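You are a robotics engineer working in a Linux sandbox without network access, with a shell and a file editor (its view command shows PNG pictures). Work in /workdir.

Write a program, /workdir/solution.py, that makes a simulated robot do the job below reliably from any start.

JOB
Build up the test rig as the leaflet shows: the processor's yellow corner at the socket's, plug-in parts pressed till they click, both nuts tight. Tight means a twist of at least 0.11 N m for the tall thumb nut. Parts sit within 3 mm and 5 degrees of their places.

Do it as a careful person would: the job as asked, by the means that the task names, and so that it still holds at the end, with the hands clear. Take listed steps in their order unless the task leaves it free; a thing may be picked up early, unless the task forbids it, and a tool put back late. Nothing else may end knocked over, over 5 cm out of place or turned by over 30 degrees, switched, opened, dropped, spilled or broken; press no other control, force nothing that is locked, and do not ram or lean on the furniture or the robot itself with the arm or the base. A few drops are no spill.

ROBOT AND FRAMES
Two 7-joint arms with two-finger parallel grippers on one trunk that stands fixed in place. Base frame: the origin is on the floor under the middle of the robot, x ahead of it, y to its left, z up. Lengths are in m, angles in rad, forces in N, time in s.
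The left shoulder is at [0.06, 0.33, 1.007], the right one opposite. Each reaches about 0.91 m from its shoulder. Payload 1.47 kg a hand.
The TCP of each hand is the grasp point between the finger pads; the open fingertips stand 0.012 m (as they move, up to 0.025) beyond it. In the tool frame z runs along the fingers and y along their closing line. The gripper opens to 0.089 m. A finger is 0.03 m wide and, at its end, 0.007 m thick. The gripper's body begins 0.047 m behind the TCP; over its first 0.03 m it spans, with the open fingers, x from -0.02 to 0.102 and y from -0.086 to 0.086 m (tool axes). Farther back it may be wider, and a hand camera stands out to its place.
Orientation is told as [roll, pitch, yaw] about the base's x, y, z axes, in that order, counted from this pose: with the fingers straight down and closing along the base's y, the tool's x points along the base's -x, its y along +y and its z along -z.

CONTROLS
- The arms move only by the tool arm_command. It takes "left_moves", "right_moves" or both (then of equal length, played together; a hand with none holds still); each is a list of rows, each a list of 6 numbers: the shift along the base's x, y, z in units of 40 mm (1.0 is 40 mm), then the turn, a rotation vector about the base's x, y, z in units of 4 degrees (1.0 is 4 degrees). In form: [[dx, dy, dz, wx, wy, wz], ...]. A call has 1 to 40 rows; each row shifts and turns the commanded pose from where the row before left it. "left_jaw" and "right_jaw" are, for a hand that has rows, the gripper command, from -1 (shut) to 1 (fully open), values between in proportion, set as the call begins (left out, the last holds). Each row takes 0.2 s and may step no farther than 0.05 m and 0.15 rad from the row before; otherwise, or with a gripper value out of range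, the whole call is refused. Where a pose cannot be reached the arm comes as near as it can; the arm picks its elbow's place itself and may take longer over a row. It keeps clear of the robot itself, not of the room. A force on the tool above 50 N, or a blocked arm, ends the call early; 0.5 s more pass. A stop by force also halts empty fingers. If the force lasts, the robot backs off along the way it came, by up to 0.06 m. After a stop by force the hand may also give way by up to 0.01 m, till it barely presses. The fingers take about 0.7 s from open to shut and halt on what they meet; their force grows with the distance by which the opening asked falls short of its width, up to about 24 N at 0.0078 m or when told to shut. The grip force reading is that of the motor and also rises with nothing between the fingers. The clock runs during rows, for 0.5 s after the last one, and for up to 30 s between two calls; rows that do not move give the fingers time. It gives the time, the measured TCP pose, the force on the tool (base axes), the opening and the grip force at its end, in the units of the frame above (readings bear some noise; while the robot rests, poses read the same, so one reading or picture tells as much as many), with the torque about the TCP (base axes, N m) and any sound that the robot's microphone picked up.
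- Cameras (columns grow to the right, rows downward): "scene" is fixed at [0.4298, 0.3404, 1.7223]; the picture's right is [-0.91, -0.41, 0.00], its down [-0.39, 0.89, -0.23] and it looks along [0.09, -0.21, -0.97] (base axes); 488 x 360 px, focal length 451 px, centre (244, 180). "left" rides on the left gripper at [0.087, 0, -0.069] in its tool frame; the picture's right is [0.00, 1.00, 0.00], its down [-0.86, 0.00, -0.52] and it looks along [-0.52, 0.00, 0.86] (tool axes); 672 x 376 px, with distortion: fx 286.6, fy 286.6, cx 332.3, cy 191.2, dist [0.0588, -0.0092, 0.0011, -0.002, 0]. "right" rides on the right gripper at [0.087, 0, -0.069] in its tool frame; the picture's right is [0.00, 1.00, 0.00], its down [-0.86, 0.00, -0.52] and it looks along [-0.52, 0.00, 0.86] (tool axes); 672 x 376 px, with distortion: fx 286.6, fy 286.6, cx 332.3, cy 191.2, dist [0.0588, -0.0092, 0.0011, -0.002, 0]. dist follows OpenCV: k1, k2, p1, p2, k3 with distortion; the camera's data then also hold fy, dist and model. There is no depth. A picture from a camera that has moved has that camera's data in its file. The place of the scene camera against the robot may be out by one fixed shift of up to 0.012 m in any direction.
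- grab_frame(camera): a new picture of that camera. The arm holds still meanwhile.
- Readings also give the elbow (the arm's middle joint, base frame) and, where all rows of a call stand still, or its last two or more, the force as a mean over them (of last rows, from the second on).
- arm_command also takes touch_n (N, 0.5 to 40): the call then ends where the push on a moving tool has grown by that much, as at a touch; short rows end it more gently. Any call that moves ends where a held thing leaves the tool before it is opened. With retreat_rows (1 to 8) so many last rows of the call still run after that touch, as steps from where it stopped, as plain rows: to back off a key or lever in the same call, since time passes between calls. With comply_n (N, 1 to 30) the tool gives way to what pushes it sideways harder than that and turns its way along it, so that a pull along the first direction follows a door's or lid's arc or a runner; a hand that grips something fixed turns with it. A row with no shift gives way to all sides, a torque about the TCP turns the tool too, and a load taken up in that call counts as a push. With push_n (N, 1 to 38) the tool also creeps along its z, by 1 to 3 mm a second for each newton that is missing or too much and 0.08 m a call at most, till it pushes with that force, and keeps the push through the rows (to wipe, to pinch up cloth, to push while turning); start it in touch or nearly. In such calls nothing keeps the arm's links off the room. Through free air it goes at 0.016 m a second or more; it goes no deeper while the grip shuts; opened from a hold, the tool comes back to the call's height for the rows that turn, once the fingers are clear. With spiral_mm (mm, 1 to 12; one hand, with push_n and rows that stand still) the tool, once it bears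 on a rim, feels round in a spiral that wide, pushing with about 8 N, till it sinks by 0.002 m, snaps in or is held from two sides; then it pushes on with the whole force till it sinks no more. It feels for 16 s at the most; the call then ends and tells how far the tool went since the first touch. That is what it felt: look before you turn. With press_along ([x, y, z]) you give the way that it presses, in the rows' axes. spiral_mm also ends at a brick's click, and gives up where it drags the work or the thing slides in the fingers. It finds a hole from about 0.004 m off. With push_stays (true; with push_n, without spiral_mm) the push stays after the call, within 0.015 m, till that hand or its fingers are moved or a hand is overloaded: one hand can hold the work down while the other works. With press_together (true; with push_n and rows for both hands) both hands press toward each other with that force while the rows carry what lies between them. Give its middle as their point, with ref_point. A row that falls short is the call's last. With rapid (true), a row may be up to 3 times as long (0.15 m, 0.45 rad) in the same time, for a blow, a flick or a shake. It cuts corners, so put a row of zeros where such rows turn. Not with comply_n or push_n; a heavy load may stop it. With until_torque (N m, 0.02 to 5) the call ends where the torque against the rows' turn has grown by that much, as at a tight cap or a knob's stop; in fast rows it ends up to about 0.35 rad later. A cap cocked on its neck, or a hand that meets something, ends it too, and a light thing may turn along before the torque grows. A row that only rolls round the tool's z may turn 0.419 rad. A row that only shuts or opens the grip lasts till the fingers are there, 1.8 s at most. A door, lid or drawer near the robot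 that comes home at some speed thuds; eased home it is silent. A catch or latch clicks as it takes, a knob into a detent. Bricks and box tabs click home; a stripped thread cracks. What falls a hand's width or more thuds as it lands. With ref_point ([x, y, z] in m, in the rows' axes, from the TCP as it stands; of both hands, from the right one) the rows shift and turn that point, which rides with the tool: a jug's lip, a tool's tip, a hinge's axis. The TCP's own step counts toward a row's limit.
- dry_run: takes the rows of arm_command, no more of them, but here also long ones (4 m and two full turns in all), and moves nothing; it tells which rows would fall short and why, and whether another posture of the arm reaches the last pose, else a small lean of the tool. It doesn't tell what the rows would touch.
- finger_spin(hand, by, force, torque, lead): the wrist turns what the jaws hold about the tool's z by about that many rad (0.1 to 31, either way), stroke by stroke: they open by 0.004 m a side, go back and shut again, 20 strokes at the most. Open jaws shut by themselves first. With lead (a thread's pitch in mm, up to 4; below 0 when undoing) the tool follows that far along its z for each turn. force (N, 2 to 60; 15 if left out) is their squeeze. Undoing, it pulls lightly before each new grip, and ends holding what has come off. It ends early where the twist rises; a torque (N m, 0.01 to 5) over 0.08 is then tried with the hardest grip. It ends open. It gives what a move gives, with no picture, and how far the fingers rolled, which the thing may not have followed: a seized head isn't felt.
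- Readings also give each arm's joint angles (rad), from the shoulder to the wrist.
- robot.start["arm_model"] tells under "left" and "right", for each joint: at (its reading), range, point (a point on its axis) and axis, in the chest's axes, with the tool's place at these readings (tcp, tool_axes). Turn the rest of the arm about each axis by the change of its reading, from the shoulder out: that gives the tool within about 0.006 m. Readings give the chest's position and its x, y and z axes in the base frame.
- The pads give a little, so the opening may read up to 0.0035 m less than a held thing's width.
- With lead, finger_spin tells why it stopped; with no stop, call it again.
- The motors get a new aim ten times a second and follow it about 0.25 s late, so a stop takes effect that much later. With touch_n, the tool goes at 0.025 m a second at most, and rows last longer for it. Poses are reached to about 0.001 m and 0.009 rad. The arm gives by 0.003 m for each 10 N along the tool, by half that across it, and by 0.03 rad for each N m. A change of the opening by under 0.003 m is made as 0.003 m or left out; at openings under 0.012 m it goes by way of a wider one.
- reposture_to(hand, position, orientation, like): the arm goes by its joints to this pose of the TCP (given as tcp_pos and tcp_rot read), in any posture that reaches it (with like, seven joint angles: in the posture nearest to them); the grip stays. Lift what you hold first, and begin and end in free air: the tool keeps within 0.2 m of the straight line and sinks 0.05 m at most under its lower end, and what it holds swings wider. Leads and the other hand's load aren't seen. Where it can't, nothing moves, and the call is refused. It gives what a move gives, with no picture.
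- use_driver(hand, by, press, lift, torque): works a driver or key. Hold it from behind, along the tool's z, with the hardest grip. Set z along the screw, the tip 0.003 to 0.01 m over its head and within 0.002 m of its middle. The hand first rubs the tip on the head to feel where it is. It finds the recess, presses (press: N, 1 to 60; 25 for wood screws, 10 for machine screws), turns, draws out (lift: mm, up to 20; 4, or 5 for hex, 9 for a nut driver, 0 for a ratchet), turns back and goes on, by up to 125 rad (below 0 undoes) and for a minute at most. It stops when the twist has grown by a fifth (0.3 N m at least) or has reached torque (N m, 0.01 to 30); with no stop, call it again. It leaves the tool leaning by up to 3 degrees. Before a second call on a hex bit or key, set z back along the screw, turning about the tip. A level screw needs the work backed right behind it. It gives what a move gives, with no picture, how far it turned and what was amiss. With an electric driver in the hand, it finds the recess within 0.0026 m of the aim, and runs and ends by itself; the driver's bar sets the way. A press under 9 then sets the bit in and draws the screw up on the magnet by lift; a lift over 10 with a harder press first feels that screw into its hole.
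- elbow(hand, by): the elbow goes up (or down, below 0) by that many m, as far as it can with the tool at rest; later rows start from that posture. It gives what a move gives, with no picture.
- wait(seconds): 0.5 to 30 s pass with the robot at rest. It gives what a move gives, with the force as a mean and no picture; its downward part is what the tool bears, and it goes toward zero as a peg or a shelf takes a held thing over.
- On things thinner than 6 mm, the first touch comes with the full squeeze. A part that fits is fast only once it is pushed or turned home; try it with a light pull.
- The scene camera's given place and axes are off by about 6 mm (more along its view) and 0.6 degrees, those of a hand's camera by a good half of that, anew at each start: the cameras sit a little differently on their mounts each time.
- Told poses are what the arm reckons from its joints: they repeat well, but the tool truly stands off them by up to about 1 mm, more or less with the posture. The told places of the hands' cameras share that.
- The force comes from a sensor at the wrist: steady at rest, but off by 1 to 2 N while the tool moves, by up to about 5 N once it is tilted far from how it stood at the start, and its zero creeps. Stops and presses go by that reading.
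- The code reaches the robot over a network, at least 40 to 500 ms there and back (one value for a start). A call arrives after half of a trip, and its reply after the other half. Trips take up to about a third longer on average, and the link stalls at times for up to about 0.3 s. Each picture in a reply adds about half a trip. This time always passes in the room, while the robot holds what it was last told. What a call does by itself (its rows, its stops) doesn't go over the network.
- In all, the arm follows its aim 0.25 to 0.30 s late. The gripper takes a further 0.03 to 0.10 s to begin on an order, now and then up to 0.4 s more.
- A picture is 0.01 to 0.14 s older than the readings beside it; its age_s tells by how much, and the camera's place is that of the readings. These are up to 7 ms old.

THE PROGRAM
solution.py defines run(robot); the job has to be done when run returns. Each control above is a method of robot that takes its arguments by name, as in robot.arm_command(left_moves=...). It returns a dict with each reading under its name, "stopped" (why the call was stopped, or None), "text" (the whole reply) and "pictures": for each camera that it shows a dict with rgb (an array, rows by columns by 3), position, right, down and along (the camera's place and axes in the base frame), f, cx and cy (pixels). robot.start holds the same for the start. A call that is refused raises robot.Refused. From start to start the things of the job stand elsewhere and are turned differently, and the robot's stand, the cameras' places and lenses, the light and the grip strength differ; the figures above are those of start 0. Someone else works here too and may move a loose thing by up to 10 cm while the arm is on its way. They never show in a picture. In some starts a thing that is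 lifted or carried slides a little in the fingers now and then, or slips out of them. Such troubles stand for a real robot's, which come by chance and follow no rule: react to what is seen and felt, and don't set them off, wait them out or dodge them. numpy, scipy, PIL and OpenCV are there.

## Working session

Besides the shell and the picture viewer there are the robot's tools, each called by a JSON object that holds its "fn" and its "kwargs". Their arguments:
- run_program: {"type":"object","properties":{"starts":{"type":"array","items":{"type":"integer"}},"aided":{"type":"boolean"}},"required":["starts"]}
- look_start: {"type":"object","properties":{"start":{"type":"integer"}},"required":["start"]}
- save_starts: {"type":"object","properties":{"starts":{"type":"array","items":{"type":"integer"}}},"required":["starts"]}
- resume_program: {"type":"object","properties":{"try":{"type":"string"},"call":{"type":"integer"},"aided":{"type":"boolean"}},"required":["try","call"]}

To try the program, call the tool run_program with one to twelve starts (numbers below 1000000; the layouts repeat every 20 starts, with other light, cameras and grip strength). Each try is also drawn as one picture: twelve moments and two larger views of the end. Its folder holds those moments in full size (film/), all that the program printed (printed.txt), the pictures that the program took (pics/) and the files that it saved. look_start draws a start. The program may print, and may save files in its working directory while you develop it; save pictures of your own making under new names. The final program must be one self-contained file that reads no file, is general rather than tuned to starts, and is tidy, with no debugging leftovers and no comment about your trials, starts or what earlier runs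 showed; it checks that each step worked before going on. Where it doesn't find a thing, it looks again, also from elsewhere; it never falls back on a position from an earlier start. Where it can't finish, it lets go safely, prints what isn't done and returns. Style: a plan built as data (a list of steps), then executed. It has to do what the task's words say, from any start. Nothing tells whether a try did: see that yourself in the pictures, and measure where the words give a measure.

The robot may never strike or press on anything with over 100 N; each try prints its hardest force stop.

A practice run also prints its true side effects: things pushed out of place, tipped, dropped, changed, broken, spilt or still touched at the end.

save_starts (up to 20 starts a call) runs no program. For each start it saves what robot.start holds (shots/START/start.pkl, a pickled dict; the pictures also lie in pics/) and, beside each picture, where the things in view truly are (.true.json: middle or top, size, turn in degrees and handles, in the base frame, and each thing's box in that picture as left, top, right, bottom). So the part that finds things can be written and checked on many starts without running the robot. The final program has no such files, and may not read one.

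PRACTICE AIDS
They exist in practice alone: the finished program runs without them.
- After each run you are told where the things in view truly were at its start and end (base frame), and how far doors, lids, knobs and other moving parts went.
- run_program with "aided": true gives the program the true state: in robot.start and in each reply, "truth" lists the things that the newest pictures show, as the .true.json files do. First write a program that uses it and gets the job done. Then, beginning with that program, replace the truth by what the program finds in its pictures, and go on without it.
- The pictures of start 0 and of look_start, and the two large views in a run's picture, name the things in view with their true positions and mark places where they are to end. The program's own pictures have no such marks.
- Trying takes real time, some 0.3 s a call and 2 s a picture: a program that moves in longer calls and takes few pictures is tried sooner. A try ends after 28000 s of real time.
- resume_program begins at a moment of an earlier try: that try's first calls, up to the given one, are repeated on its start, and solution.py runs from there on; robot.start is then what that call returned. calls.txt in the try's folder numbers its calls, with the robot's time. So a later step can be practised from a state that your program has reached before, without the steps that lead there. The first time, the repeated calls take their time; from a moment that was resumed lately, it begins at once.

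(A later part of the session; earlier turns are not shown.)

```bash
cd /workdir; cat src/h_pinch.py src/i_bench.py
```

```text
# ---------------------------------------------------------------- parts that lie the wrong way

FINGER_END = FINGER.points[FINGER.points[:, 2] > -22][::2]
MEETING_HEIGHT = 1020
STANDOFF = 90  # from which a hand comes in to take a part over


def pinch_axes(pose, button_on_top):
    """The tool's axes for all ways to come from above at a part, closing along or across one of its own axes."""
    lines = []
    for line in (*np.cross(pose[:3, :3].T, UP), *pose[:3, :3].T):
        if length(line) > 0.4 and abs(line[2]) < 0.6 and not (button_on_top and abs(line @ pose[:3, 2]) > 0.3):
            if all(abs(line @ other) < 0.998 * length(line) for other in lines):
                lines.append(unit(line))
    for line in lines:
        down = unit(line * line[2] - UP)
        for lean in range(-48, 49, 12):
            yield frame(axes=np.c_[np.cross(line, down), line, down]) @ turned(y=lean)


def outline(points, levels):
    """For points sorted by depth: their least and greatest y above each level."""
    last = np.maximum(np.searchsorted(points[:, 2], levels) - 1, 0)
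    return np.c_[np.minimum.accumulate(points[:, 1])[last], np.maximum.accumulate(points[:, 1])[last]]


def pinches_at(axes, points, middle, ground):
    """The pinches of fingers that go down at x = 0, from the part's points, sorted by depth, and its middle's x."""
    on_pad, near_pad = points[np.abs(points[:, 0]) < 12.5], points[np.abs(points[:, 0]) < 17.5]
    if len(on_pad) < 6:
        return
    levels = np.arange(on_pad[0, 2] + 1.5, min(on_pad[-1, 2] + 6, near_pad[0, 2] + 30), 0.25)
    ends = outline(on_pad, levels - 1.4)
    sure = np.abs(ends - outline(near_pad, levels + 0.6)).max(1) < 0.3
    for run in np.split(np.flatnonzero(sure), np.flatnonzero(np.diff(np.flatnonzero(sure)) > 1) + 1):
        if not len(run) or not np.ptp(ends[run[0]]) > 1.3:
            continue
        low, high = ends[run[0]]
        for spare in (5, 2.5):
            tips = np.vstack([FINGER_END * (1, way, 1) + (0, end + way * step, 0)
                              for way, end in ((-1, low), (1, high)) for step in (0, spare)])
            room = np.minimum.accumulate(headroom(ground, apply(axes, tips) + levels[run, None, None] * axes[:3, 2]).min(1))
            if room[0] < 0 or high - low + 2 * spare > FULL_OPENING:
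                continue
            bites = levels[run] - levels[run[0]] + 0.4
            costs = np.where(room < 0, np.inf, 4 / np.minimum(bites, 9) + 0.4 * (room < 1.5) + 0.5 * (bites > bites[-1] - 0.7))
            depth = levels[run[costs.argmin()]]
            held = on_pad[on_pad[:, 2] < depth - 1]
            one, other = (held[np.abs(held[:, 1] - end) < 0.5][:, ::2] for end in (low, high))
            shared = np.minimum(one.max(0), other.max(0)) - np.maximum(one.min(0), other.min(0))
            skew = length(np.minimum(shared, 0)) / (high - low)
            if shared[0] > 1.5 and skew < 0.45:
                lever = length((one.mean(0) + other.mean(0)) / 2 - (middle, 0))
                yield (costs.min() + 3 / spare + 4 * skew + (3 + lever / 3) / (length(np.maximum(shared, 0)) + 1),
                       axes @ at(0, (low + high) / 2, depth - finger_reach(high - low)), high - low, spare,
                       room[costs.argmin()] < 1.5)


def pinches(part, step, obstacles):
    """All the ways to pinch a part wherever it offers two sides, the cheapest first."""
    ground, routes = cv2.dilate(relief(obstacles), np.ones((3, 3))), []
    for axes in pinch_axes(part.pose, step.button_on_top):
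        axes = shifted(axes, part.middle)
        points = apply(inverse(axes) @ part.pose, part.shape.points)
        points = points[points[:, 2].argsort()]
        for side in np.arange(points[:, 0].min() - 10, points[:, 0].max() + 10, 0.6 + np.ptp(points[:, 0]) / 35):
            for cost, tool, width, spare, grounded in pinches_at(axes @ at(side), points - (side, 0, 0), -side, ground):
                routes += [Route(cost + slant(tool) / 2, inverse(part.pose) @ tool @ flip, width, width + 2 * spare, grounded)
                           for flip in (at(), at(yaw=180)) if workable(tool @ flip, 1)]
    for route in routes:
        route.cost += 2.5 * sum(abs(route.grip[:3, 1] @ miss[:3, 1]) > 0.9 and length(gap(route.grip, miss)[0]) < 15
                                for miss in part.misses)
    return sorted(routes, key=cost_of)


def taken_by(arm, route, part, obstacles):
    """A pinch given to an arm, or None if that arm cannot make it."""
    effort = lifting(arm, part, part.pose, route.grip)
    tool = part.pose @ route.grip @ at(z=-3)
    if effort < np.inf and min(clearance(tool, opening, obstacles) for opening in (route.width, route.opening)) > 0.8:
        return replace(route, cost=route.cost + effort, arm=arm)
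    return None


def by_pinches(part, routes, arms, obstacles, targets):
    """The cheapest of the pinches that leads to one of the targets, or None."""
    best = None
    for route in routes[:400]:
        if route.cost + 1.5 > cost_of(best):
            break
        poses = targets(None, route.grip)[1]
        for arm in arms if poses else ():
            taken = taken_by(arm, route, part, obstacles)
            best = taken and placed(taken, part, poses, obstacles, cost_of(best)) or best
    return best


def seatings(part, step, arms, rig, obstacles):
    """The routes to the seat for a part that could be taken from any side, with deep and with shallow grips."""
    routes, targets = [], to_seat(step, rig)
    for hold in step.holds:
        for floor in np.arange(hold.floor, max(hold.floor + 1, hold.top - 4.5), max(2, (hold.top - hold.floor - 5) / 4)):
            for tip in [hold.pointing(flip, lean) for flip in (0, 180) for lean in (0, -20, 20)]:
                poses = targets(hold, tip)[1]
                grip, area = best_grip(hold, tip, [(UP, floor)]) if poses else (None, 0)
                routes += [placed(Route(150 / area, grip, hold.width, hold.width + 10, arm=arm), part, poses, obstacles)
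                           for arm in arms if area > 15]
    return [route for route in routes if route]


class Hands:
    """Hands on one part, as boxes that hold them shut and open, to tell how near they come to another."""

    BOX_EDGES = np.unique([np.roll((along, a, b), k) for along in np.linspace(0, 1, 5)
                           for a in (0, 1) for b in (0, 1) for k in range(3)], axis=0)

    def __init__(self, routes):
        self.grips = np.float32([route.grip for route in routes])
        self.boxes = np.float32([self.half(route.width / 2, route.opening / 2, finger_reach(route.width)) for route in routes])
        low, high = self.boxes[:, :, :1], self.boxes[:, :, 1:]
        points = (low + self.BOX_EDGES * (high - low)).reshape(len(routes), -1, 3)
        points = np.hstack([points, points * (1, -1, 1)])
        self.points = np.float32(points @ self.grips[:, :3, :3].transpose(0, 2, 1) + self.grips[:, None, :3, 3])

    @staticmethod
    def half(inner, outer, tip):
        return [[(-15.8, inner, tip - 42), (15.8, outer + 7, tip)], [(-7.3, inner, tip - 45), (7.3, outer + 14, tip - 8)],
                [(-17, 0, -47), (17, outer + 35, tip - 39)], [(-22, 0, -77), (104, 88, -45)],
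                [(-50, 0, -170), (112, 72, -75)]]

    def distances(self, points):
        local = ((points - self.grips[:, None, :3, 3]) @ self.grips[:, :3, :3]).transpose(2, 0, 1)[:, :, None]
        local[1] = np.abs(local[1])
        low, high = self.boxes.transpose(2, 3, 0, 1)[..., None]
        return np.maximum(low - local, local - high).max(0).min((1, 2))

    def gaps(self, other):
        return np.minimum(self.distances(other.points), other.distances(self.points))


def meeting(part, giving, taking, easel):
    """The cheapest pose in the air at which both arms reach a part, as (cost, pose)."""
    toward_giver = np.array([0, giving.arm.outward, 0])
    along, across = taking.grip[:3, 2], unit(np.cross(taking.grip[:3, 2], giving.grip[:3, 2] + 0.01 * taking.grip[:3, 0]))
    best = (np.inf, None)
    for tilt in (20, 45, 70, 90):
        down = np.sin(tilt * DEG) * toward_giver - np.cos(tilt * DEG) * UP
        ahead = np.cross(UP, toward_giver)
        attitude = np.c_[down, ahead, np.cross(down, ahead)] @ np.c_[along, across, np.cross(along, across)].T
        for x, roll, yaw in ((430, 0, 0), (430, 35, 0), (430, -35, 0), (370, 0, 25), (370, 0, -25)):
            pose = at(x, 0, MEETING_HEIGHT, yaw) @ turned(y=roll) @ frame(axes=attitude) @ at(*-part.shape.middle)
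            cost = (tilt / 60) ** 2 + abs(roll + yaw) / 100
            for route in (giving, taking):
                tool = pose @ route.grip
                if cost < best[0]:
                    clear = clearance(tool, route.opening, [easel], 30) >= 30 and np.allclose(carried(tool), tool)
                    cost += strain(route.arm, tool, [tool @ at(z=-STANDOFF)]) + (route is giving) * slant(tool) / 40 if clear else np.inf
            best = min(best, (cost, pose), key=lambda entry: entry[0])
    return best


def by_handover(part, routes, onward, obstacles, easel):
    """The cheapest of the pinches from which the other arm can take the part over for one of the onward routes."""
    best, takers, tried = None, onward and Hands(onward), 0
    for route in routes if onward else ():
        if route.cost + min(map(cost_of, onward)) + 2 > cost_of(best) or tried > (8 if best else 60):
            break
        gaps = takers.gaps(Hands([route]))
        costs = np.where(gaps > 1.5, [taking.cost for taking in onward] + 4 / np.clip(gaps, 1, 8), np.inf)
        for giver in {taking.arm.other for taking, cost in zip(onward, costs) if route.cost + cost + 1 < cost_of(best)}:
            giving = taken_by(giver, route, part, obstacles)
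            for k in [k for k in costs.argsort() if giving and onward[k].arm is not giver and costs[k] < np.inf][:2]:
                effort, pose = meeting(part, giving, onward[k], easel)
                tried += 1
                if giving.cost + costs[k] + effort < cost_of(best):
                    best = replace(giving, cost=giving.cost + costs[k] + effort, target=pose, release=route.opening, onward=onward[k])
    return best


# ---------------------------------------------------------------- what is where

FIRST_LOOKS = ((500, 50), (350, 50), (650, 50), (500, 250))  # where the rig is looked for
GRID = np.array([(x, y, 0) for x in range(-150, 151, 10) for y in range(-140, 141, 10)], float)


def outlook(arm, place):
    """A pose from which the arm's camera looks down on a place on the table."""
    way = np.r_[place, TABLE_Z] - arm.kinematics.shoulder
    for nearer in (0, 0.1, 0.2, 0.3):
        for lean in (31, 15, 0, -15):
            tool = tool_pose((0, 0, 0), 180 + np.arctan2(way[1], way[0]) / DEG / 2, lean)
            camera = tool @ CAMERA_MOUNT
            tool = shifted(tool, np.r_[place - nearer * way[:2], TABLE_Z] - 400 * camera[:3, 2] - camera[:3, 3])
            if arm.reaches(tool):
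                return tool
    raise Trouble("a place on the table cannot be looked at")


def levelled(thing):
    """The pose in which a thing would lie flat on the table."""
    up = thing.pose[2, :3]
    axis = np.round(up / np.abs(up).max() / 1.999)
    pose = thing.pose @ frame(axes=rotation(np.cross(axis, up)))
    return on_table(thing.shape, shifted(pose, thing.middle - apply(pose, thing.shape.middle)))


def calibrate(arm, rig, views, with_fingers):
    """Finds how a camera sits on its hand, from views of the rig and, once that is roughly known, of its fingers."""
    reaches = (3, 2) if with_fingers else (16, 8, 4, 2)
    on_rig, on_fingers = [], []
    for view in views:
        view.pose, whole_hand = view.tool @ arm.mount, view.fingers
        on_rig.append(fit([rig], [view], [], (6, 6, 6, 1, 1, 2), rig.pose, reaches))
        view.fingers = whole_hand[2:]
        on_fingers.append(fit(whole_hand[:2], [view], [rig], (2, 2, 2, 0.3, 0.3, 0.3), view.tool, (5, 3, 2)))
        view.fingers = whole_hand
    if min(seen.quality for seen in on_rig) < 0.5:
        raise Trouble("the rig is not where it was seen")

    def misfit(seen, motion, about):
        weights = np.linalg.cholesky(seen.information + 1e-6 * np.eye(6)).T
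        return weights @ (untwist(inverse(about) @ motion @ about) - seen.change)

    def residuals(unknown):
        mount, (x, y, z, yaw), slack = arm.mount @ twist(unknown[:6]), unknown[6:10], unknown[10:].reshape(-1, 6)
        rig_motion = rig.pose @ at(x, y, z, yaw) @ inverse(rig.pose)
        terms = [unknown[:6] / (5, 5, 5, 0.01, 0.01, 0.01), [z / 0.5], *slack / (0.15, 0.15, 0.15, 1e-3, 1e-3, 1e-3)]
        for view, rig_seen, fingers_seen, error in zip(views, on_rig, on_fingers, slack):
            terms.append(misfit(rig_seen, view.pose @ inverse(view.tool @ twist(error) @ mount) @ rig_motion, rig.pose))
            if with_fingers:
                terms.append(np.arcsinh(0.3 * misfit(fingers_seen, view.pose @ inverse(view.tool @ mount), view.tool)))
        return np.concatenate(terms)

    unknown = least_squares(residuals, np.zeros(10 + 6 * len(views)), x_scale="jac").x
    arm.mount = arm.mount @ twist(unknown[:6])
    rig.pose = rig.pose @ at(*unknown[6:8], 0, unknown[9])


class Bench:
    """Both arms, and the things on the table as they were last seen."""

    def __init__(self, robot):
        self.link = Link(robot)
        left, right = self.arms = [Arm(self.link, side) for side in ("left", "right")]
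        left.other, right.other = right, left
        self.rig, *pads = [Thing(name, shape, at(z=TABLE_Z), lost=True)
                           for name, shape in (("rig", RIG), ("tray", TRAY), ("holder", HOLDER))]
        stores = {pad.name: pad for pad in pads}
        self.parts = {}
        for step in PLAN:
            store = stores.get(step.store)
            pose = store.pose @ step.stored if store else on_table(step.shape, step.stored)
            self.parts[step.name] = Thing(step.name, step.shape, pose, store, lost=not store)
        self.things = [self.rig, *pads, *self.parts.values()]
        self.easel = self.table_corner = None
        self.overviews = []

    def base_of(self, thing):
        return self.base_of(thing.on) if isinstance(thing.on, Thing) else thing

    def group(self, base):
        return [thing for thing in self.things if self.base_of(thing) is base and (thing is base or not thing.lost)]

    def besides(self, *things):
        return [thing for thing in self.things if thing not in things and not (thing.lost or self.base_of(thing).lost)]

    def held_by(self, arm):
        return [thing for thing in self.things if thing.on is arm]

    # ------------------------------------------------------------ getting about

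    def rise(self, arm, extra=0.0):
        height = carried(arm.pose, self.in_hand(arm))[2, 3] - arm.pose[2, 3] + extra
        if height > 8:
            arm.move(raised(arm.pose, height))

    def in_hand(self, arm):
        """What an arm holds, with its pose brought up to date."""
        held = self.held_by(arm)
        for thing in held:
            thing.pose = arm.pose @ thing.in_tool
        return held

    def park(self, arm):
        if length(gap(arm.pose, arm.parking)[0]) > 30:
            self.rise(arm)
            arm.swing_to(arm.parking)

    def travel(self, arm, goal):
        """Goes to a high pose, over everything, with the other arm out of the way."""
        self.park(arm.other)
        self.rise(arm)
        sag = arm.sag(goal)
        if sag > 8 and arm.reaches(raised(goal, sag)):
            self.rise(arm, sag)
            arm.swing_to(raised(goal, sag))
            arm.move(goal)
        else:
            arm.swing_to(goal)

    def look(self, arm):
        self.in_hand(arm)
        return arm.look()

    # ------------------------------------------------------------ finding things

    def overview(self, arm, places):
        views = []
        for place in places:
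            self.travel(arm, outlook(arm, np.array(place, float)))
            if arm.opening > 30 and not self.held_by(arm):
                arm.grip(20)
            views.append(self.look(arm))
        return views

    def survey(self):
        x, y = self.rig.middle[:2]
        self.overviews = [view for arm in self.arms
                          for view in self.overview(arm, [(x + ahead, y + 130 * arm.outward) for ahead in (-110, 110)])]

    def look_round(self, arm, place, yaws=(90, 180, 270, 0)):
        """Close views of a place on the table from several sides."""
        views, inward = [], unit(np.array([450, 150 * arm.outward]) - place)
        for yaw in yaws:
            for nearer in (0, 40, 80, 120):
                pose = carried(tool_pose((*(place + nearer * inward), TABLE_Z), yaw))
                if arm.reaches(pose) and clearance(pose, 20, [self.easel]) > 0:
                    self.travel(arm, pose)
                    if arm.opening > 45:
                        arm.grip(20)
                    views.append(self.look(arm))
                    break
        return views

    def nearest_arm(self, place):
        return min(self.arms, key=lambda arm: length(place - arm.kinematics.shoulder[:2]))

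    def find(self, base, views, within=np.inf):
        """Searches views for a thing that lies on the table, with all that it bears."""
        group, others = self.group(base), self.besides(*self.group(base))
        origin = at(*base.middle[:2], TABLE_Z)
        allowed = np.linalg.norm(CELLS - base.middle[:2], axis=2) < within
        score, found = search(moved(group, inverse(origin)), views, others, allowed)
        if score > 0.15 and (base.lost or length(gap(origin, found)[0]) > 8):
            for thing in group:
                thing.pose = found @ inverse(origin) @ thing.pose
            base.lost = False
        return not base.lost

    def find_again(self, base):
        """Looks round the place where a thing was, then over the whole table."""
        place = base.middle[:2]
        if place.any() and self.find(base, self.overview(self.nearest_arm(place), [place - (80, 0), place + (40, 0)]), 180):
            return True
        self.survey()
        return self.find(base, self.overviews)

    def take_stock(self):
        """Looks over the table for things that have been moved."""
        self.survey()
        for thing in self.besides():
            if thing.on is None and not thing.stray:
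                self.find(thing, self.overviews, 130)

    def locator(self, part, place):
        """Looks round a place, with the other arm too if the nearer one gets few views."""
        arm = self.nearest_arm(place)
        views = self.look_round(arm, place)
        if len(views) < 3:
            views += self.look_round(arm.other, place)
        return Locator(part.shape, views, self.besides(part), self.table_corner) if len(views) > 1 else None

    def locate(self, part):
        """Finds a part wherever and however it lies: near its last place, else farther and farther off."""
        last = part.middle[:2]
        tiles = [self.rig.middle[:2] + (x, y) for x in (-130, 80) for y in (-200, 0, 200, 380)]
        for place in (last, *sorted(tiles, key=lambda tile: length(tile - last))):
            if not (locator := self.locator(part, place)):
                continue
            seen = locator.find(shifted(part.pose, (*(place - last), 0)))
            middle = apply(seen.pose, part.shape.middle)[:2]
            if seen.quality > 0.42 and length(middle - place) > 30:
                locator = self.locator(part, middle) or locator
                seen = max(locator.refine(seen.pose), locator.find(seen.pose))
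            if seen.quality > 0.5:
                part.pose, part.views, part.lost, part.stray = seen.pose, locator.views, False, True
                return
        raise Impasse("it cannot be found")

    def get_bearings(self):
        """Finds the rig, calibrates both cameras over it and finds everything else."""
        left = self.arms[0]
        for place in FIRST_LOOKS:
            view, = self.overview(left, [place])
            left.even_out(view, GRID + (*place, TABLE_Z), 80)
            if self.find(self.rig, [view]):
                break
        else:
            raise Trouble("the rig cannot be found")
        border = GRID[(np.abs(GRID) > (130, 115, 1)).any(1)]
        for arm in self.arms:
            view, = self.overview(arm, [self.rig.middle[:2]])
            arm.even_out(view, apply(self.rig.pose, border), 55)
            views = []
            for yaw, opening in ((90, FULL_OPENING), (180, 60), (-90, 30)):
                poses = [tool_pose(apply(self.rig.pose, (-back, 0, 145)), yaw) for back in (0, 40, 80)]
                for pose in [pose for pose in poses if arm.reaches(pose)][:1]:
                    self.travel(arm, pose)
                    arm.grip(opening)
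                    views.append(self.look(arm))
            for with_fingers in (False, True):
                calibrate(arm, self.rig, views, with_fingers)
        self.survey()
        behind = np.linalg.norm(CELLS - self.rig.middle[:2] - (250, 0), axis=2) < 120
        (_, foot), = sightings([Thing("leaflet", LEAFLET_FOOT, at())], self.overviews, range(-8, 9, 2), 1, behind)
        self.easel = Thing("easel", EASEL, foot)
        self.table_corner = self.rig.middle[:2] - (225, 310)
        for thing in self.things:
            if thing.lost:
                self.find(thing, self.overviews)

    def track(self, base, view, wide=False):
        """Refines the pose of a thing that lies on the table, with all that it bears."""
        group = self.group(base)
        Fit(levelled(base) @ inverse(base.pose), *[None] * 4).move(group)
        large = len(group) > 1 or base is self.rig
        spread = (4, 4, 0.7, 0.15, 0.15, 2) if large else (4, 4, 0.3, 0.01, 0.01, 5)
        seen = fit(group, [view], self.besides(*group), spread, reaches=(12, 5, 2) if wide else (5, 2))
        if seen.quality < 0.3:
            base.lost = True
            raise Trouble(f"the {base.name} is not where it was")
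        seen.move(group)

    def free_spots(self):
        """Bare places on the table, as (cost, place)."""
        seen, covered = mosaic(self.overviews, 0)
        bare = np.uint8(covered & (np.abs(sharpened(seen)) < (0.06, 0.08, 0.08)).all(-1))
        for thing in (*self.besides(), self.easel):
            corners = (thing.vertices[:, :2] - AREA[0]) / CELL
            cv2.fillConvexPoly(bare, cv2.convexHull(np.int32(corners[:, ::-1])), 0)
        room = cv2.distanceTransform(np.pad(bare, 1), cv2.DIST_L2, 5)[1:-1, 1:-1] * CELL
        costs = np.where(room > 32, 40 / (room + 1) + np.linalg.norm(CELLS - (480, 0), axis=2) / 200, np.inf)
        spots = []
        while len(spots) < 6 and costs.min() < np.inf:
            cell = np.unravel_index(costs.argmin(), costs.shape)
            spots.append((costs[cell], CELLS[cell]))
            costs[np.linalg.norm(CELLS - CELLS[cell], axis=2) < 60] = np.inf
        return spots
```

```bash
cd /workdir; cat src/j_work.py; cat dev/tail.py dev/drop.py
```

```text
# ---------------------------------------------------------------- the work

ATTEMPTS = 10
NUT_TORQUE = 0.15  # N m
NUT_PITCH = 0.7
PLUG_FORCE = 20  # N
STUCK_WEIGHT = 2.3  # N; no part weighs as much


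def grips(route):
    return max(0.5, route.width - 4) < route.arm.opening < route.width + 2


def in_tool(part, route):
    """A part's pose in a hand that has just closed on it; the pads centre and align it."""
    off = untwist(inverse(route.arm.pose) @ part.pose @ route.grip)
    return twist(off * (1, 0, 1, 0, 1, 0)) @ inverse(route.grip)


def present_route(part):
    """The grip in which a part is held now."""
    arm = part.on
    return Route(0, inverse(part.in_tool), arm.opening, min(arm.opening + 8, FULL_OPENING), arm=arm)


class Builder(Bench):
    # ------------------------------------------------------------ planning

    def route_by_holds(self, step, part):
        """A route by the part's own holds, to the seat or into an upright stand, and the action that it ends with."""
        obstacles = [*self.besides(part), self.easel]
        if route := by_holds(part, step, self.arms, obstacles, to_seat(step, self.rig)):
            return route, self.install
        if step.store == "table":
            return by_holds(part, step, self.arms, obstacles, to_table(part.shape, at(), self.free_spots())), self.set_down
        return None, None

    def route_to_seat(self, step, part, routes, arms):
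        """The best of some pinches that leads to the seat, in one hand or by way of the other."""
        obstacles = [*self.besides(part), self.easel]
        route = by_pinches(part, routes, arms, obstacles, to_seat(step, self.rig))
        if cost_of(route) < 4:
            return route
        onward = seatings(part, step, [arm.other for arm in arms], self.rig, obstacles)
        return min(route, by_handover(part, routes, onward, obstacles, self.easel), key=cost_of)

    def route_to_table(self, step, part, routes, arms):
        """The best of some pinches that leads to a free spot, upright if it can be, else lying."""
        obstacles, spots = [*self.besides(part), self.easel], self.free_spots()
        restings = [frame(axes=levelled(part)[:3, :3]), *Locator.FACES[2:]]
        restings = [at()] + restings if step.stands else [resting for resting in restings if resting[2, 2] < 0.5]
        if isinstance(part.on, Arm):
            restings.append(frame(axes=(FINGERS_DOWN @ part.in_tool)[:3, :3]))
        for resting in restings:
            if route := by_pinches(part, routes, arms, obstacles, to_table(part.shape, resting, spots)):
                return route
        return None

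    def moves_for(self, step, part):
        """The moves, as (action, route), that bring a part to its seat or at least to a better place on the table."""
        held, route = isinstance(part.on, Arm), None
        if not held and len(part.misses) < 2:
            route, last = self.route_by_holds(step, part)
        if not route:
            choice = ([present_route(part)], [part.on]) if held else (pinches(part, step, self.besides(part)), self.arms)
            route, last = self.route_to_seat(step, part, *choice) if part.setbacks < 3 else None, self.install
            if not route:
                route, last = self.route_to_table(step, part, *choice), self.set_down
        if not route:
            raise Impasse("there is no way to move it")
        moves = [(self.hand_over, route), (last, route.onward)] if route.onward else [(last, route)]
        return moves if held else [(self.take, route), *moves]

    # ------------------------------------------------------------ taking

    def sight(self, part, arm, wide=False):
        """Refines the pose of a part that is about to be taken. One in a pocket sits where the pocket is."""
        view = self.look(arm)
        if part.stray:
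            self.follow(part, view)
            return
        self.track(self.base_of(part), view, wide)
        if part.on is not None:
            tilt = 2 if part.on.shape is HOLDER else 0.05
            seen = fit([part], [view], self.besides(part), (0.7, 0.7, 0.05, tilt, tilt, 1), part.pose, reaches=(7, 4, 2))
            if seen.quality < 0.3:
                part.on, part.lost, part.stray = None, True, True
                raise Trouble("it is not in its place")
            if part.on.shape is not HOLDER:
                seen.move([part])
        elif part.pose[2, 2] < 0.9:
            turn = at(*part.middle) @ turned(z=180) @ at(*-part.middle)
            as_is, about = [fit(moved([part], motion), [view], self.besides(part), (2, 2, 0.3, 0.01, 0.01, 3), reaches=(4, 2))
                            for motion in (np.eye(4), turn)]
            if about.quality > as_is.quality + 0.03:
                part.pose = about.motion @ turn @ part.pose

    def follow(self, part, view):
        """Refines the place and heading of a stray part by one more view."""
        others = self.besides(part)
        part.views = [*part.views, view]
        fit([part], part.views, others, (2, 2, 2, 0.01, 0.01, 4), reaches=(4, 2)).move([part])
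        seen = fit([part], [view], others, (1.5, 1.5, 0.2, 0.01, 0.01, 1.5), reaches=(5, 2))
        if seen.quality < 0.25:
            part.lost = True
            raise Trouble("it is not where it was")
        seen.move([part])

    def take(self, step, part, route):
        arm, planned, tool = route.arm, Thing(part.name, part.shape, part.pose), part.pose @ route.grip
        back = unit(UP - tool[2, 1] * tool[:3, 1])  # upward, along the pads
        over = (part.vertices @ back).max() - (fingers(tool, 20)[0].vertices @ back).min()
        self.travel(arm, carried(shifted(tool, back * (over + 15))))
        arm.grip(route.opening)
        for room in (15, 4):
            self.sight(part, arm, wide=True)
            if length(part.middle - planned.middle) > 8 or angle_between(part.pose, planned.pose) > 12:
                raise Trouble("it lies otherwise than planned")
            arm.move(shifted(part.pose @ route.grip, back * (over + room)))
        self.sight(part, arm)
        part.misses += (route.grip,)
        try:
            self.reach_down(part.pose @ route.grip, route, back)
            self.lift(part, route, back)
        except Trouble:
            part.lost = part.stray
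            arm.grip(route.opening)
            arm.move(shifted(arm.pose, back * (over + 15)), 10)
            self.take_stock()
            raise
        part.misses = part.misses[:-1]

    @staticmethod
    def reach_down(tool, route, back):
        """Brings the open fingers round a part; for a thin one they find the ground by touch."""
        arm = route.arm
        if route.grounded:
            advance = max(0, finger_reach(route.width) - finger_reach(route.opening))
            short = arm.feel(shifted(tool, 3 * back), back=back) + 3
            if short < 4.5:
                short = arm.feel(shifted(tool, -(2.5 + advance) * back), 2, 1, back) - 2.5
                arm.move(shifted(arm.aim, (advance + 0.1) * back))
        else:
            short = arm.feel(tool, back=back)
        note("short", short)
        if short > 2.5 + route.grounded:
            raise Trouble("the fingers met something on the way to it")

    @staticmethod
    def lift(part, route, back):
        arm, unloaded = route.arm, route.arm.reading("force")
        arm.grip(0)
        if not grips(route):
            raise Trouble("the fingers did not close on it")
        held, down = in_tool(part, route), arm.pose
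        arm.move(shifted(down, 9 * back), 3)
        note("lifted", arm.reading("force") - unloaded)
        if unloaded[2] - arm.reading("force")[2] > STUCK_WEIGHT:
            arm.feel(down, back=back)
            raise Trouble("it did not come up")
        part.on, part.in_tool, part.stray, part.views = arm, held, False, ()

    # ------------------------------------------------------------ from hand to hand

    def bring(self, part, target):
        self.travel(part.on, carried(target @ inverse(part.in_tool), [Thing(part.name, part.shape, target)]))
        self.in_hand(part.on)

    @staticmethod
    def come_near(arm, goal):
        """Brings the idle arm in from its own side, ending with a straight move."""
        aside = shifted(goal, (0, 90 * arm.outward, 0))
        arm.swing_to(aside if arm.reaches(aside) else goal)
        arm.move(goal)

    def measure(self, part, views):
        """Finds how a part sits in the fingers from the other hand's views, and puts it where that hand sees it."""
        arm, own = part.on, self.look(part.on)
        hand, tips = fingers(arm.pose, arm.opening), arm.pose @ at(z=finger_reach(arm.opening) - 6)
        seen = fit(hand[:2], views, [part, *hand[2:]], (1.5, 1.5, 1.5, 0.2, 0.2, 0.2), tips, reaches=(5, 3, 2))
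        seen.move([part, own, *hand, *own.fingers])
        tool, tips, results = seen.motion @ arm.pose, seen.motion @ tips, []
        for shift, turn in ((0, 0), (5, 0), (0, -12), (0, 12), (0, -28), (0, 28)):
            motion = tips @ at(z=shift) @ turned(y=turn) @ inverse(tips)
            seen = fit(moved([part], motion), [*views, own], hand, (3, 1, 3, 3, 8, 3), tips, reaches=(7, 4, 2))
            results.append((seen.quality - 0.03 * bool(shift or turn), seen.motion @ motion @ part.pose))
        quality, pose = max(results, key=lambda result: result[0])
        note("measured", quality, _d(untwist(inverse(tips) @ pose @ inverse(part.pose) @ tips)))
        if quality < 0.35:
            raise Trouble("it does not sit in the fingers as it should")
        part.pose, part.in_tool = pose, inverse(tool) @ pose

    def inspect(self, part):
        """Shows a held part to the other hand's camera, in case it has slid in the fingers."""
        arm, viewer, views = part.on, part.on.other, []
        self.travel(arm, at(430, 0, MEETING_HEIGHT) @ turned(x=-90 * arm.outward) @ FINGERS_DOWN)
        self.in_hand(arm)
        viewer.grip(FULL_OPENING)
        for tilt in (90, 35):
            tool = turned(x=-tilt * viewer.outward) @ tool_pose((0, 0, 0), 90 * viewer.outward)
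            ray = (tool @ CAMERA_MOUNT)[:3, :3] @ (0, -0.2, 1) * (150 + 0.45 * length(part.shape.high - part.shape.low))
            tool = shifted(tool, part.middle - ray - (tool @ CAMERA_MOUNT)[:3, 3])
            viewer.move(tool) if views else self.come_near(viewer, tool)
            views.append(viewer.look())
        viewer.move(shifted(viewer.pose, (0, 100 * viewer.outward, 30)))
        self.measure(part, views)

    def hand_over(self, step, part, route):
        onward, taker, views = route.onward, route.onward.arm, []

        def room(offset):
            return Hands([replace(onward, grip=onward.grip @ offset)]).gaps(Hands([present_route(part)]))[0]

        self.bring(part, route.target)
        taker.grip(onward.opening)
        waiting = part.pose @ onward.grip @ at(z=-STANDOFF)
        self.come_near(taker, waiting)
        offsets = [at(yaw=50), at(yaw=-50), at(y=50), at(y=-50), at(x=-50), at(x=50)]
        offsets = [offset for offset in offsets if taker.is_near(waiting @ offset) and room(at(z=-STANDOFF) @ offset) > 12]
        for offset in (*offsets[:2], at()):
            taker.move(waiting @ offset)
            views.append(taker.look())
        self.measure(part, views)
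        note("room", room(at()))
        if room(at()) < 0:
            raise Trouble("the hands are in each other's way")
        tool = part.pose @ onward.grip
        try:
            taker.move(tool @ at(z=-45))
            if taker.feel(tool, back=-tool[:3, 2]) > 2.5:
                raise Trouble("the hands met")
            taker.grip(0)
            if not grips(onward):
                raise Trouble("the other hand did not get hold of it")
            part.on, part.in_tool = taker, in_tool(part, onward)
        finally:
            leaving = route if part.on is taker else onward
            leaving.arm.grip(leaving.opening)
            leaving.arm.move(leaving.arm.pose @ at(z=-STANDOFF), 12)

    # ------------------------------------------------------------ putting

    def let_go(self, part, opening, base):
        arm = part.on
        self.in_hand(arm)
        arm.grip(opening)
        part.on = base
        arm.move(raised(arm.pose, 45), 15)

    def set_down(self, step, part, route):
        arm = part.on
        self.bring(part, route.target)
        goal = route.target @ inverse(part.in_tool)
        if arm.feel(raised(goal, 4)) > 8:
            self.take_stock()
            raise Trouble("the place on the table is not free")
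        arm.feel(raised(goal, -4), 2, 1)
        self.let_go(part, route.release, None)
        if step.store == "table" and part.pose[2, 2] > 0.9:
            part.pose = levelled(part)
        else:
            part.lost = part.stray = True

    def install(self, step, part, route):
        arm, seat = part.on, frame(step.seat[:3, 3], (inverse(self.rig.pose) @ route.target)[:3, :3])

        def goal(height):
            return self.rig.pose @ raised(seat, height) @ inverse(part.in_tool)

        def height():
            return arm.pose[2, 3] - goal(0)[2, 3]

        self.bring(part, self.rig.pose @ seat)
        for room in (25, 10):
            self.track(self.rig, self.look(arm), wide=True)
            arm.move(goal(step.lead_in + room))
        self.track(self.rig, self.look(arm))
        if arm.feel(goal(step.lead_in + 4)) < 1.5:
            arm.settle(goal(step.lead_in + 4), part.in_tool[:3, 3])
        clicks = self.link.clicks
        arm.feel(goal(-3), 2.5, 1.5)
        note("touch", height(), arm.reading("force"))
        if step.fixing != "drop" and height() > step.lead_in - 1.5:
            arm.push(8, spiral_mm=3)
            note("spiral", height())
        if step.fixing == "plug" and not self.press_home(arm, clicks):
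            arm.move(raised(arm.pose, 25), 5)
            self.inspect(part)
            raise Trouble("it did not click home")
        tight = step.fixing != "screw" or self.tighten(arm)
        note("pressed", height())
        self.let_go(part, route.release, self.rig)
        part.pose = self.rig.pose @ seat
        if not (tight and self.is_seated(step, part, arm)):
            part.on, part.lost, part.stray = None, True, True
            raise Trouble("it is not in its seat")

    def press_home(self, arm, clicks):
        for attempt in range(3):
            if self.link.clicks > clicks:
                break
            if attempt:
                arm.wiggle()
                note("wiggled")
            arm.push(PLUG_FORCE + 2 * attempt)
        arm.push(1.5, (STILL,) * 5)
        return self.link.clicks > clicks

    def tighten(self, arm):
        for _ in range(4):
            stopped = self.link.call("finger_spin", hand=arm.side, by=31, force=15, torque=NUT_TORQUE, lead=NUT_PITCH)["stopped"]
            arm.aim = arm.pose
            if stopped:
                return "torque asked" in stopped
        return False

    def is_seated(self, step, part, arm):
        """Whether a part is seen in its seat. One that has not clicked is looked at from two more sides."""
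        views = [self.look(arm)]
        self.track(self.rig, views[0])
        if step.fixing == "plug" and fit([part], views, self.besides(part), (0.7, 0.7, 1.5, 2, 2, 2)).quality > 0.3:
            return True
        yaw = heading(arm.pose @ FINGERS_DOWN)
        views += self.look_round(arm, part.middle[:2], (yaw + 120, yaw - 120))
        seen = fit([part], views, self.besides(part), (2, 2, 2, 4, 4, 4), reaches=(7, 4, 2))
        note("seated", seen.quality, _d(seen.change))
        return seen.quality > 0.35 and length(seen.change[:3]) < 2.2 and length(seen.change[3:5]) < 3.5 * DEG

    # ------------------------------------------------------------ the steps

    def update(self, step, part):
        """Makes sure that it is known where the rig and a part are."""
        if isinstance(part.on, Arm):
            part.on.grip(0)
            self.in_hand(part.on)
            if part.on.opening < 0.5:
                part.on, part.lost, part.stray = None, True, True
        if not isinstance(part.on, Arm):
            part.setbacks = 0
        for base in (self.rig, self.base_of(part)):
            if base.lost and not base.stray and not self.find_again(base):
                if base is not part:
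                    raise Trouble(f"the {base.name} cannot be found")
                part.stray = True
        if part.lost:
            self.locate(part)
            if step.store == "table" and np.abs(part.vertices - apply(levelled(part), part.shape.vertices)).max() < 2:
                part.pose, part.stray = levelled(part), False

    def carry_out(self, step):
        part = self.parts[step.name]
        for _ in range(ATTEMPTS):
            try:
                self.update(step, part)
                for action, route in self.moves_for(step, part):
                    action(step, part, route)
            except Trouble as trouble:
                print(f"{step.name}: {trouble}")
                part.setbacks += 1
            if part.on is self.rig:
                return
        raise Impasse(f"{ATTEMPTS} attempts failed")

    def withdraw(self, step):
        """Lays the step's part down if it is still held, and takes both hands away."""
        part = self.parts[step.name]
        if isinstance(part.on, Arm):
            arm, held = part.on, present_route(part)
            if route := self.route_to_table(step, part, [held], [arm]):
                self.bring(part, route.target)
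            arm.feel(raised(arm.pose, TABLE_Z - arm.pose[2, 3]), step=10)
            self.let_go(part, held.opening, None)
        for arm in self.arms:
            self.park(arm)


def run(robot):
    builder, step = Builder(robot), PLAN[0]
    try:
        builder.get_bearings()
        for step in PLAN:
            builder.carry_out(step)
    except (Trouble, Impasse) as reason:
        undone = [later.name for later in PLAN if builder.parts[later.name].on is not builder.rig]
        print(f"Stopped at the {step.name}: {reason}. Not done: {', '.join(undone)}.")
    try:
        builder.withdraw(step)
    except Trouble as trouble:
        print(f"The hands could not be taken away: {trouble}.")


# ======== dev tail
import pickle as _pk, time as _tm, sys as _sys, os as _os, traceback as _tb
np.set_printoptions(suppress=True, precision=2, linewidth=200)
_T = open('trace.txt', 'w', buffering=1); _N = [0, 0]; _B = [None]; _FITS = []; _Q = [0]
def note(*a): print('   *', *[round(x, 2) if isinstance(x, float) else x for x in a], file=_T)
def _d(six): return np.r_[six[:3], six[3:] / DEG]
class _Rob:
    def __init__(s, r): s.r = r; s.start = r.start; s.Refused = r.Refused
    def __getattr__(s, n):
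        if n.startswith('__') or n == 'r': raise AttributeError(n)
        def f(**k):
            try: rep = getattr(s.r, n)(**k)
            except s.r.Refused as e:
                print('REFUSED', n, e, file=_T); raise
            _N[0] += 1
            if n == 'grab_frame':
                _N[1] += 1; p = rep['pictures'][k['camera']]; p['n'] = _N[0]
                cv2.imwrite(f'p{_N[0]}.png', p['rgb'][..., ::-1], [cv2.IMWRITE_PNG_COMPRESSION, 1])
                print(_N[0], 'pic', k['camera'], *[(t['centre'], t.get('yaw'), t.get('tilt')) for t in rep.get('truth', []) if _B[0] and _B[0] in t['name']], file=_T); return rep
            h = k.get('hand') or ('left' if 'left_moves' in k else 'right')
            o = {a: (round(b, 2) if isinstance(b, float) else b) for a, b in k.items() if not a.endswith('moves') and a not in ('hand', 'position', 'orientation', 'like', 'press_along')}
            extra = ' | '.join(l for l in rep['text'].split('\n') if not l.startswith(('time', 'left_', 'right_', 'chest', 'left joints', 'right joints', 'stops so')) and l.strip())
            print(_N[0], f"{rep['time']:.0f}s", n[:4], h[0], o or '', np.array(rep[h + '_tcp_pos']) * 1000, 'F', np.array(rep[h + '_force']), 'w', round(rep[h + '_width'] * 1000, 1), extra[:400], file=_T)
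            return rep
        return f
_vi = View.__init__
def _vinit(s, picture, *a):
    _vi(s, picture, *a); s.meta = ({k: v for k, v in picture.items() if k != 'rgb'}, a)
View.__init__ = _vinit
_fit = fit
def fit(things, views, others, spread, about=None, reaches=(6, 3, 2)):
    t = _tm.process_time(); r = _fit(things, views, others, spread, about, reaches)
    who = _sys._getframe(1).f_code.co_name
    if who != 'search' and not _Q[0]:
        sh = {id(v): k for k, v in globals().items() if isinstance(v, Shape)}
        _FITS.append(dict(who=who, things=[(x.name, sh[id(x.shape)], x.pose) for x in things], others=[(x.name, sh[id(x.shape)], x.pose) for x in others], views=[(v.meta, v.pose) for v in views], spread=spread, about=about, reaches=reaches, motion=r.motion))
        print(f'     fit#{len(_FITS) - 1} {who} {things[0].name} q{r.quality:.2f} n{r.count}', _d(r.change), f'{_tm.process_time() - t:.1f}s', file=_T)
    return r
_search = search
def search(things, *a, **k):
    r = _search(things, *a, **k); print('     search', things[0].name, round(r[0], 2), r[1] is not None and (r[1][:2, 3], round(heading(r[1]))), file=_T); return r
_mf = Builder.moves_for
def _moves(s, step, part):
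    t = _tm.process_time(); M = _mf(s, step, part)
    print('     route', *[a.__name__ for a, r in M], *[(r.arm.side[0], round(r.cost, 1), 'w%.1f/%.1f' % (r.width, r.opening), 'g' * int(r.grounded), 'slant', round(np.arccos(-(part.pose @ r.grip)[2, 2].clip(-1, 1)) / DEG), round(np.arccos(-(r.target @ r.grip)[2, 2].clip(-1, 1)) / DEG), r.grip[:3, 3].round(), r.grip[:3, 2].round(1)) for r in (M[0][1], M[0][1].onward) if r], f'{_tm.process_time() - t:.1f}s', file=_T); return M
Builder.moves_for = _moves
_lf = Locator.find
def _lfind(s, last):
    t = _tm.process_time(); _Q[0] = 1
    try: r = _lf(s, last)
    finally: _Q[0] = 0
    sh = {id(v): k for k, v in globals().items() if isinstance(v, Shape)}
    _FITS.append(dict(who='locate', things=[('part', sh[id(s.shape)], r.pose)], others=[(x.name, sh[id(x.shape)], x.pose) for x in s.others], views=[(v.meta, v.pose) for v in s.views], last=last, corner=s.corner, motion=np.eye(4)))
    print(f'     * locate#{len(_FITS) - 1} q{r.quality:.2f} s{r.score:.0f}', apply(r.pose, s.shape.middle), 'tilt', round(np.arccos(r.pose[2, 2].clip(-1, 1)) / DEG), f'{_tm.process_time() - t:.1f}s', file=_T); return r
Locator.find = _lfind
_cal = calibrate
def calibrate(arm, *a):
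    _cal(arm, *a); note('mount', arm.side, _d(untwist(inverse(CAMERA_MOUNT) @ arm.mount)))
class _P(_pk.Pickler):
    def persistent_id(s, o):
        if isinstance(o, Shape): return next(k for k, v in globals().items() if v is o)
        if isinstance(o, _Rob): return 'ROBOT'
        if isinstance(o, type) and globals().get(o.__name__) is o: return o.__name__
class _U(_pk.Unpickler):
    def persistent_load(s, k): return globals()[k]
def _save(b, name):
    for t in b.things: t.views = ()
    keep = [(v, v.image) for v in b.overviews]
    for v, im in keep: v.image = im.astype(np.float16)
    rep = b.link.reply; b.link.reply = {k: v for k, v in rep.items() if k != 'pictures'}
    with open(name, 'wb') as f: _P(f).dump((b, _N[0]))
    b.link.reply = rep
    for v, im in keep: v.image = im
_co = Builder.carry_out
def _carry(s, step):
    k = [x.name for x in PLAN].index(step.name)
    if k < _FROM: return True
    if k >= _UNTIL: raise Impasse('until')
    if k == 0: note('easel', s.easel.pose[:2, 3], heading(s.easel.pose), 'rig', s.rig.pose[:2, 3], [a.balance for a in s.arms], [k for k in s.link.reply if not k.startswith(('left', 'right'))])
    _B[0] = dict(processor='test processor', cooler='processor cooler').get(step.name, step.name.replace('first ', '').replace('second ', ''))
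    print(f'==== {k} {step.name} (call {_N[0]})', file=_T); _save(s, f'state{k}.pkl'); return _co(s, step)
Builder.carry_out = _carry
_run = run; _FROM = 0; _UNTIL = int('@UNTIL@'); _STATE = '@STATE@'
def print(*a, _p=print, **k):
    _p(*a, **k)
    if 'file' not in k: _p('!!!!', *a, file=_T)
def run(robot):
    global ROBOT, _FROM
    ROBOT = _Rob(robot)
    if _STATE:
        b, _N[0] = _U(open(_STATE, 'rb')).load(); _FROM = int(_STATE.split('state')[-1][:-4])
        for v in b.overviews: v.image = v.image.astype(np.float32)
        b.arms[0].other, b.arms[1].other = b.arms[::-1]; b.table_corner = b.rig.middle[:2] - (225, 310)
        Builder.__init__ = lambda s, r: s.__dict__.update(b.__dict__); Builder.get_bearings = lambda s: None
    try: _run(ROBOT)
    except Exception: print(_tb.format_exc()[-900:])
    finally: _pk.dump(_FITS, open('fits.pkl', 'wb')); print('cpu', round(_tm.process_time()))

# ======== dev: deliberate drops, to practise the recovery
import re as _re
_DROP = [None]
_bring = Bench.travel
def _dbring(b, part, target, _b=Builder.bring):
    if _DROP[0] is None: return _b(b, part, target)
    rng, _DROP[0] = _DROP[0], None; arm = part.on; b.rise(arm)
    f = rng.choice([0, rng.uniform(0.05, 0.8)], p=[0.5, 0.5])
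    end = carried(target @ inverse(part.in_tool), [Thing('p', part.shape, target)]); start = arm.pose
    if f and arm.reaches(end):
        mid = arm.kinematics.forward(arm.reading('joint angles') * (1 - f) + f * arm.kinematics.posture(end))[0]
        mid = raised(mid, start[2, 3] - mid[2, 3])
        if arm.reaches(mid): b.travel(arm, mid)
    else: arm.move(raised(start, -rng.uniform(10, 50)))
    way = (end[:3, 3] - start[:3, 3]) if f else UP
    arm.command(rows_between(arm.pose, shifted(arm.pose, 30 * unit(way)), 8), **{f'{arm.side}_jaw': float(np.clip(2 * (arm.opening + 22) / FULL_OPENING - 1, -1, 1))}); arm.aim = arm.pose
    raise Trouble('DELIBERATE DROP')
Builder.bring = _dbring
def _run(robot):
    b = Builder(robot); b.get_bearings()
    start = int(_re.search(r'start(\d+)', _os.getcwd()).group(1)); rng = np.random.default_rng(start)
    for k in @STEPS@:
        step = PLAN[abs(k) % 100]; _DROP[0] = rng if 0 <= k < 100 else None
        try: b.carry_out(step)
        except (Trouble, Impasse) as t:
            print('FAILED', step.name, t)
            try: b.withdraw(step)
            except Trouble as t: print('withdraw', t)
        finally: _pk.dump(_FITS, open('fits.pkl', 'wb'))
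    b.withdraw(step)
```

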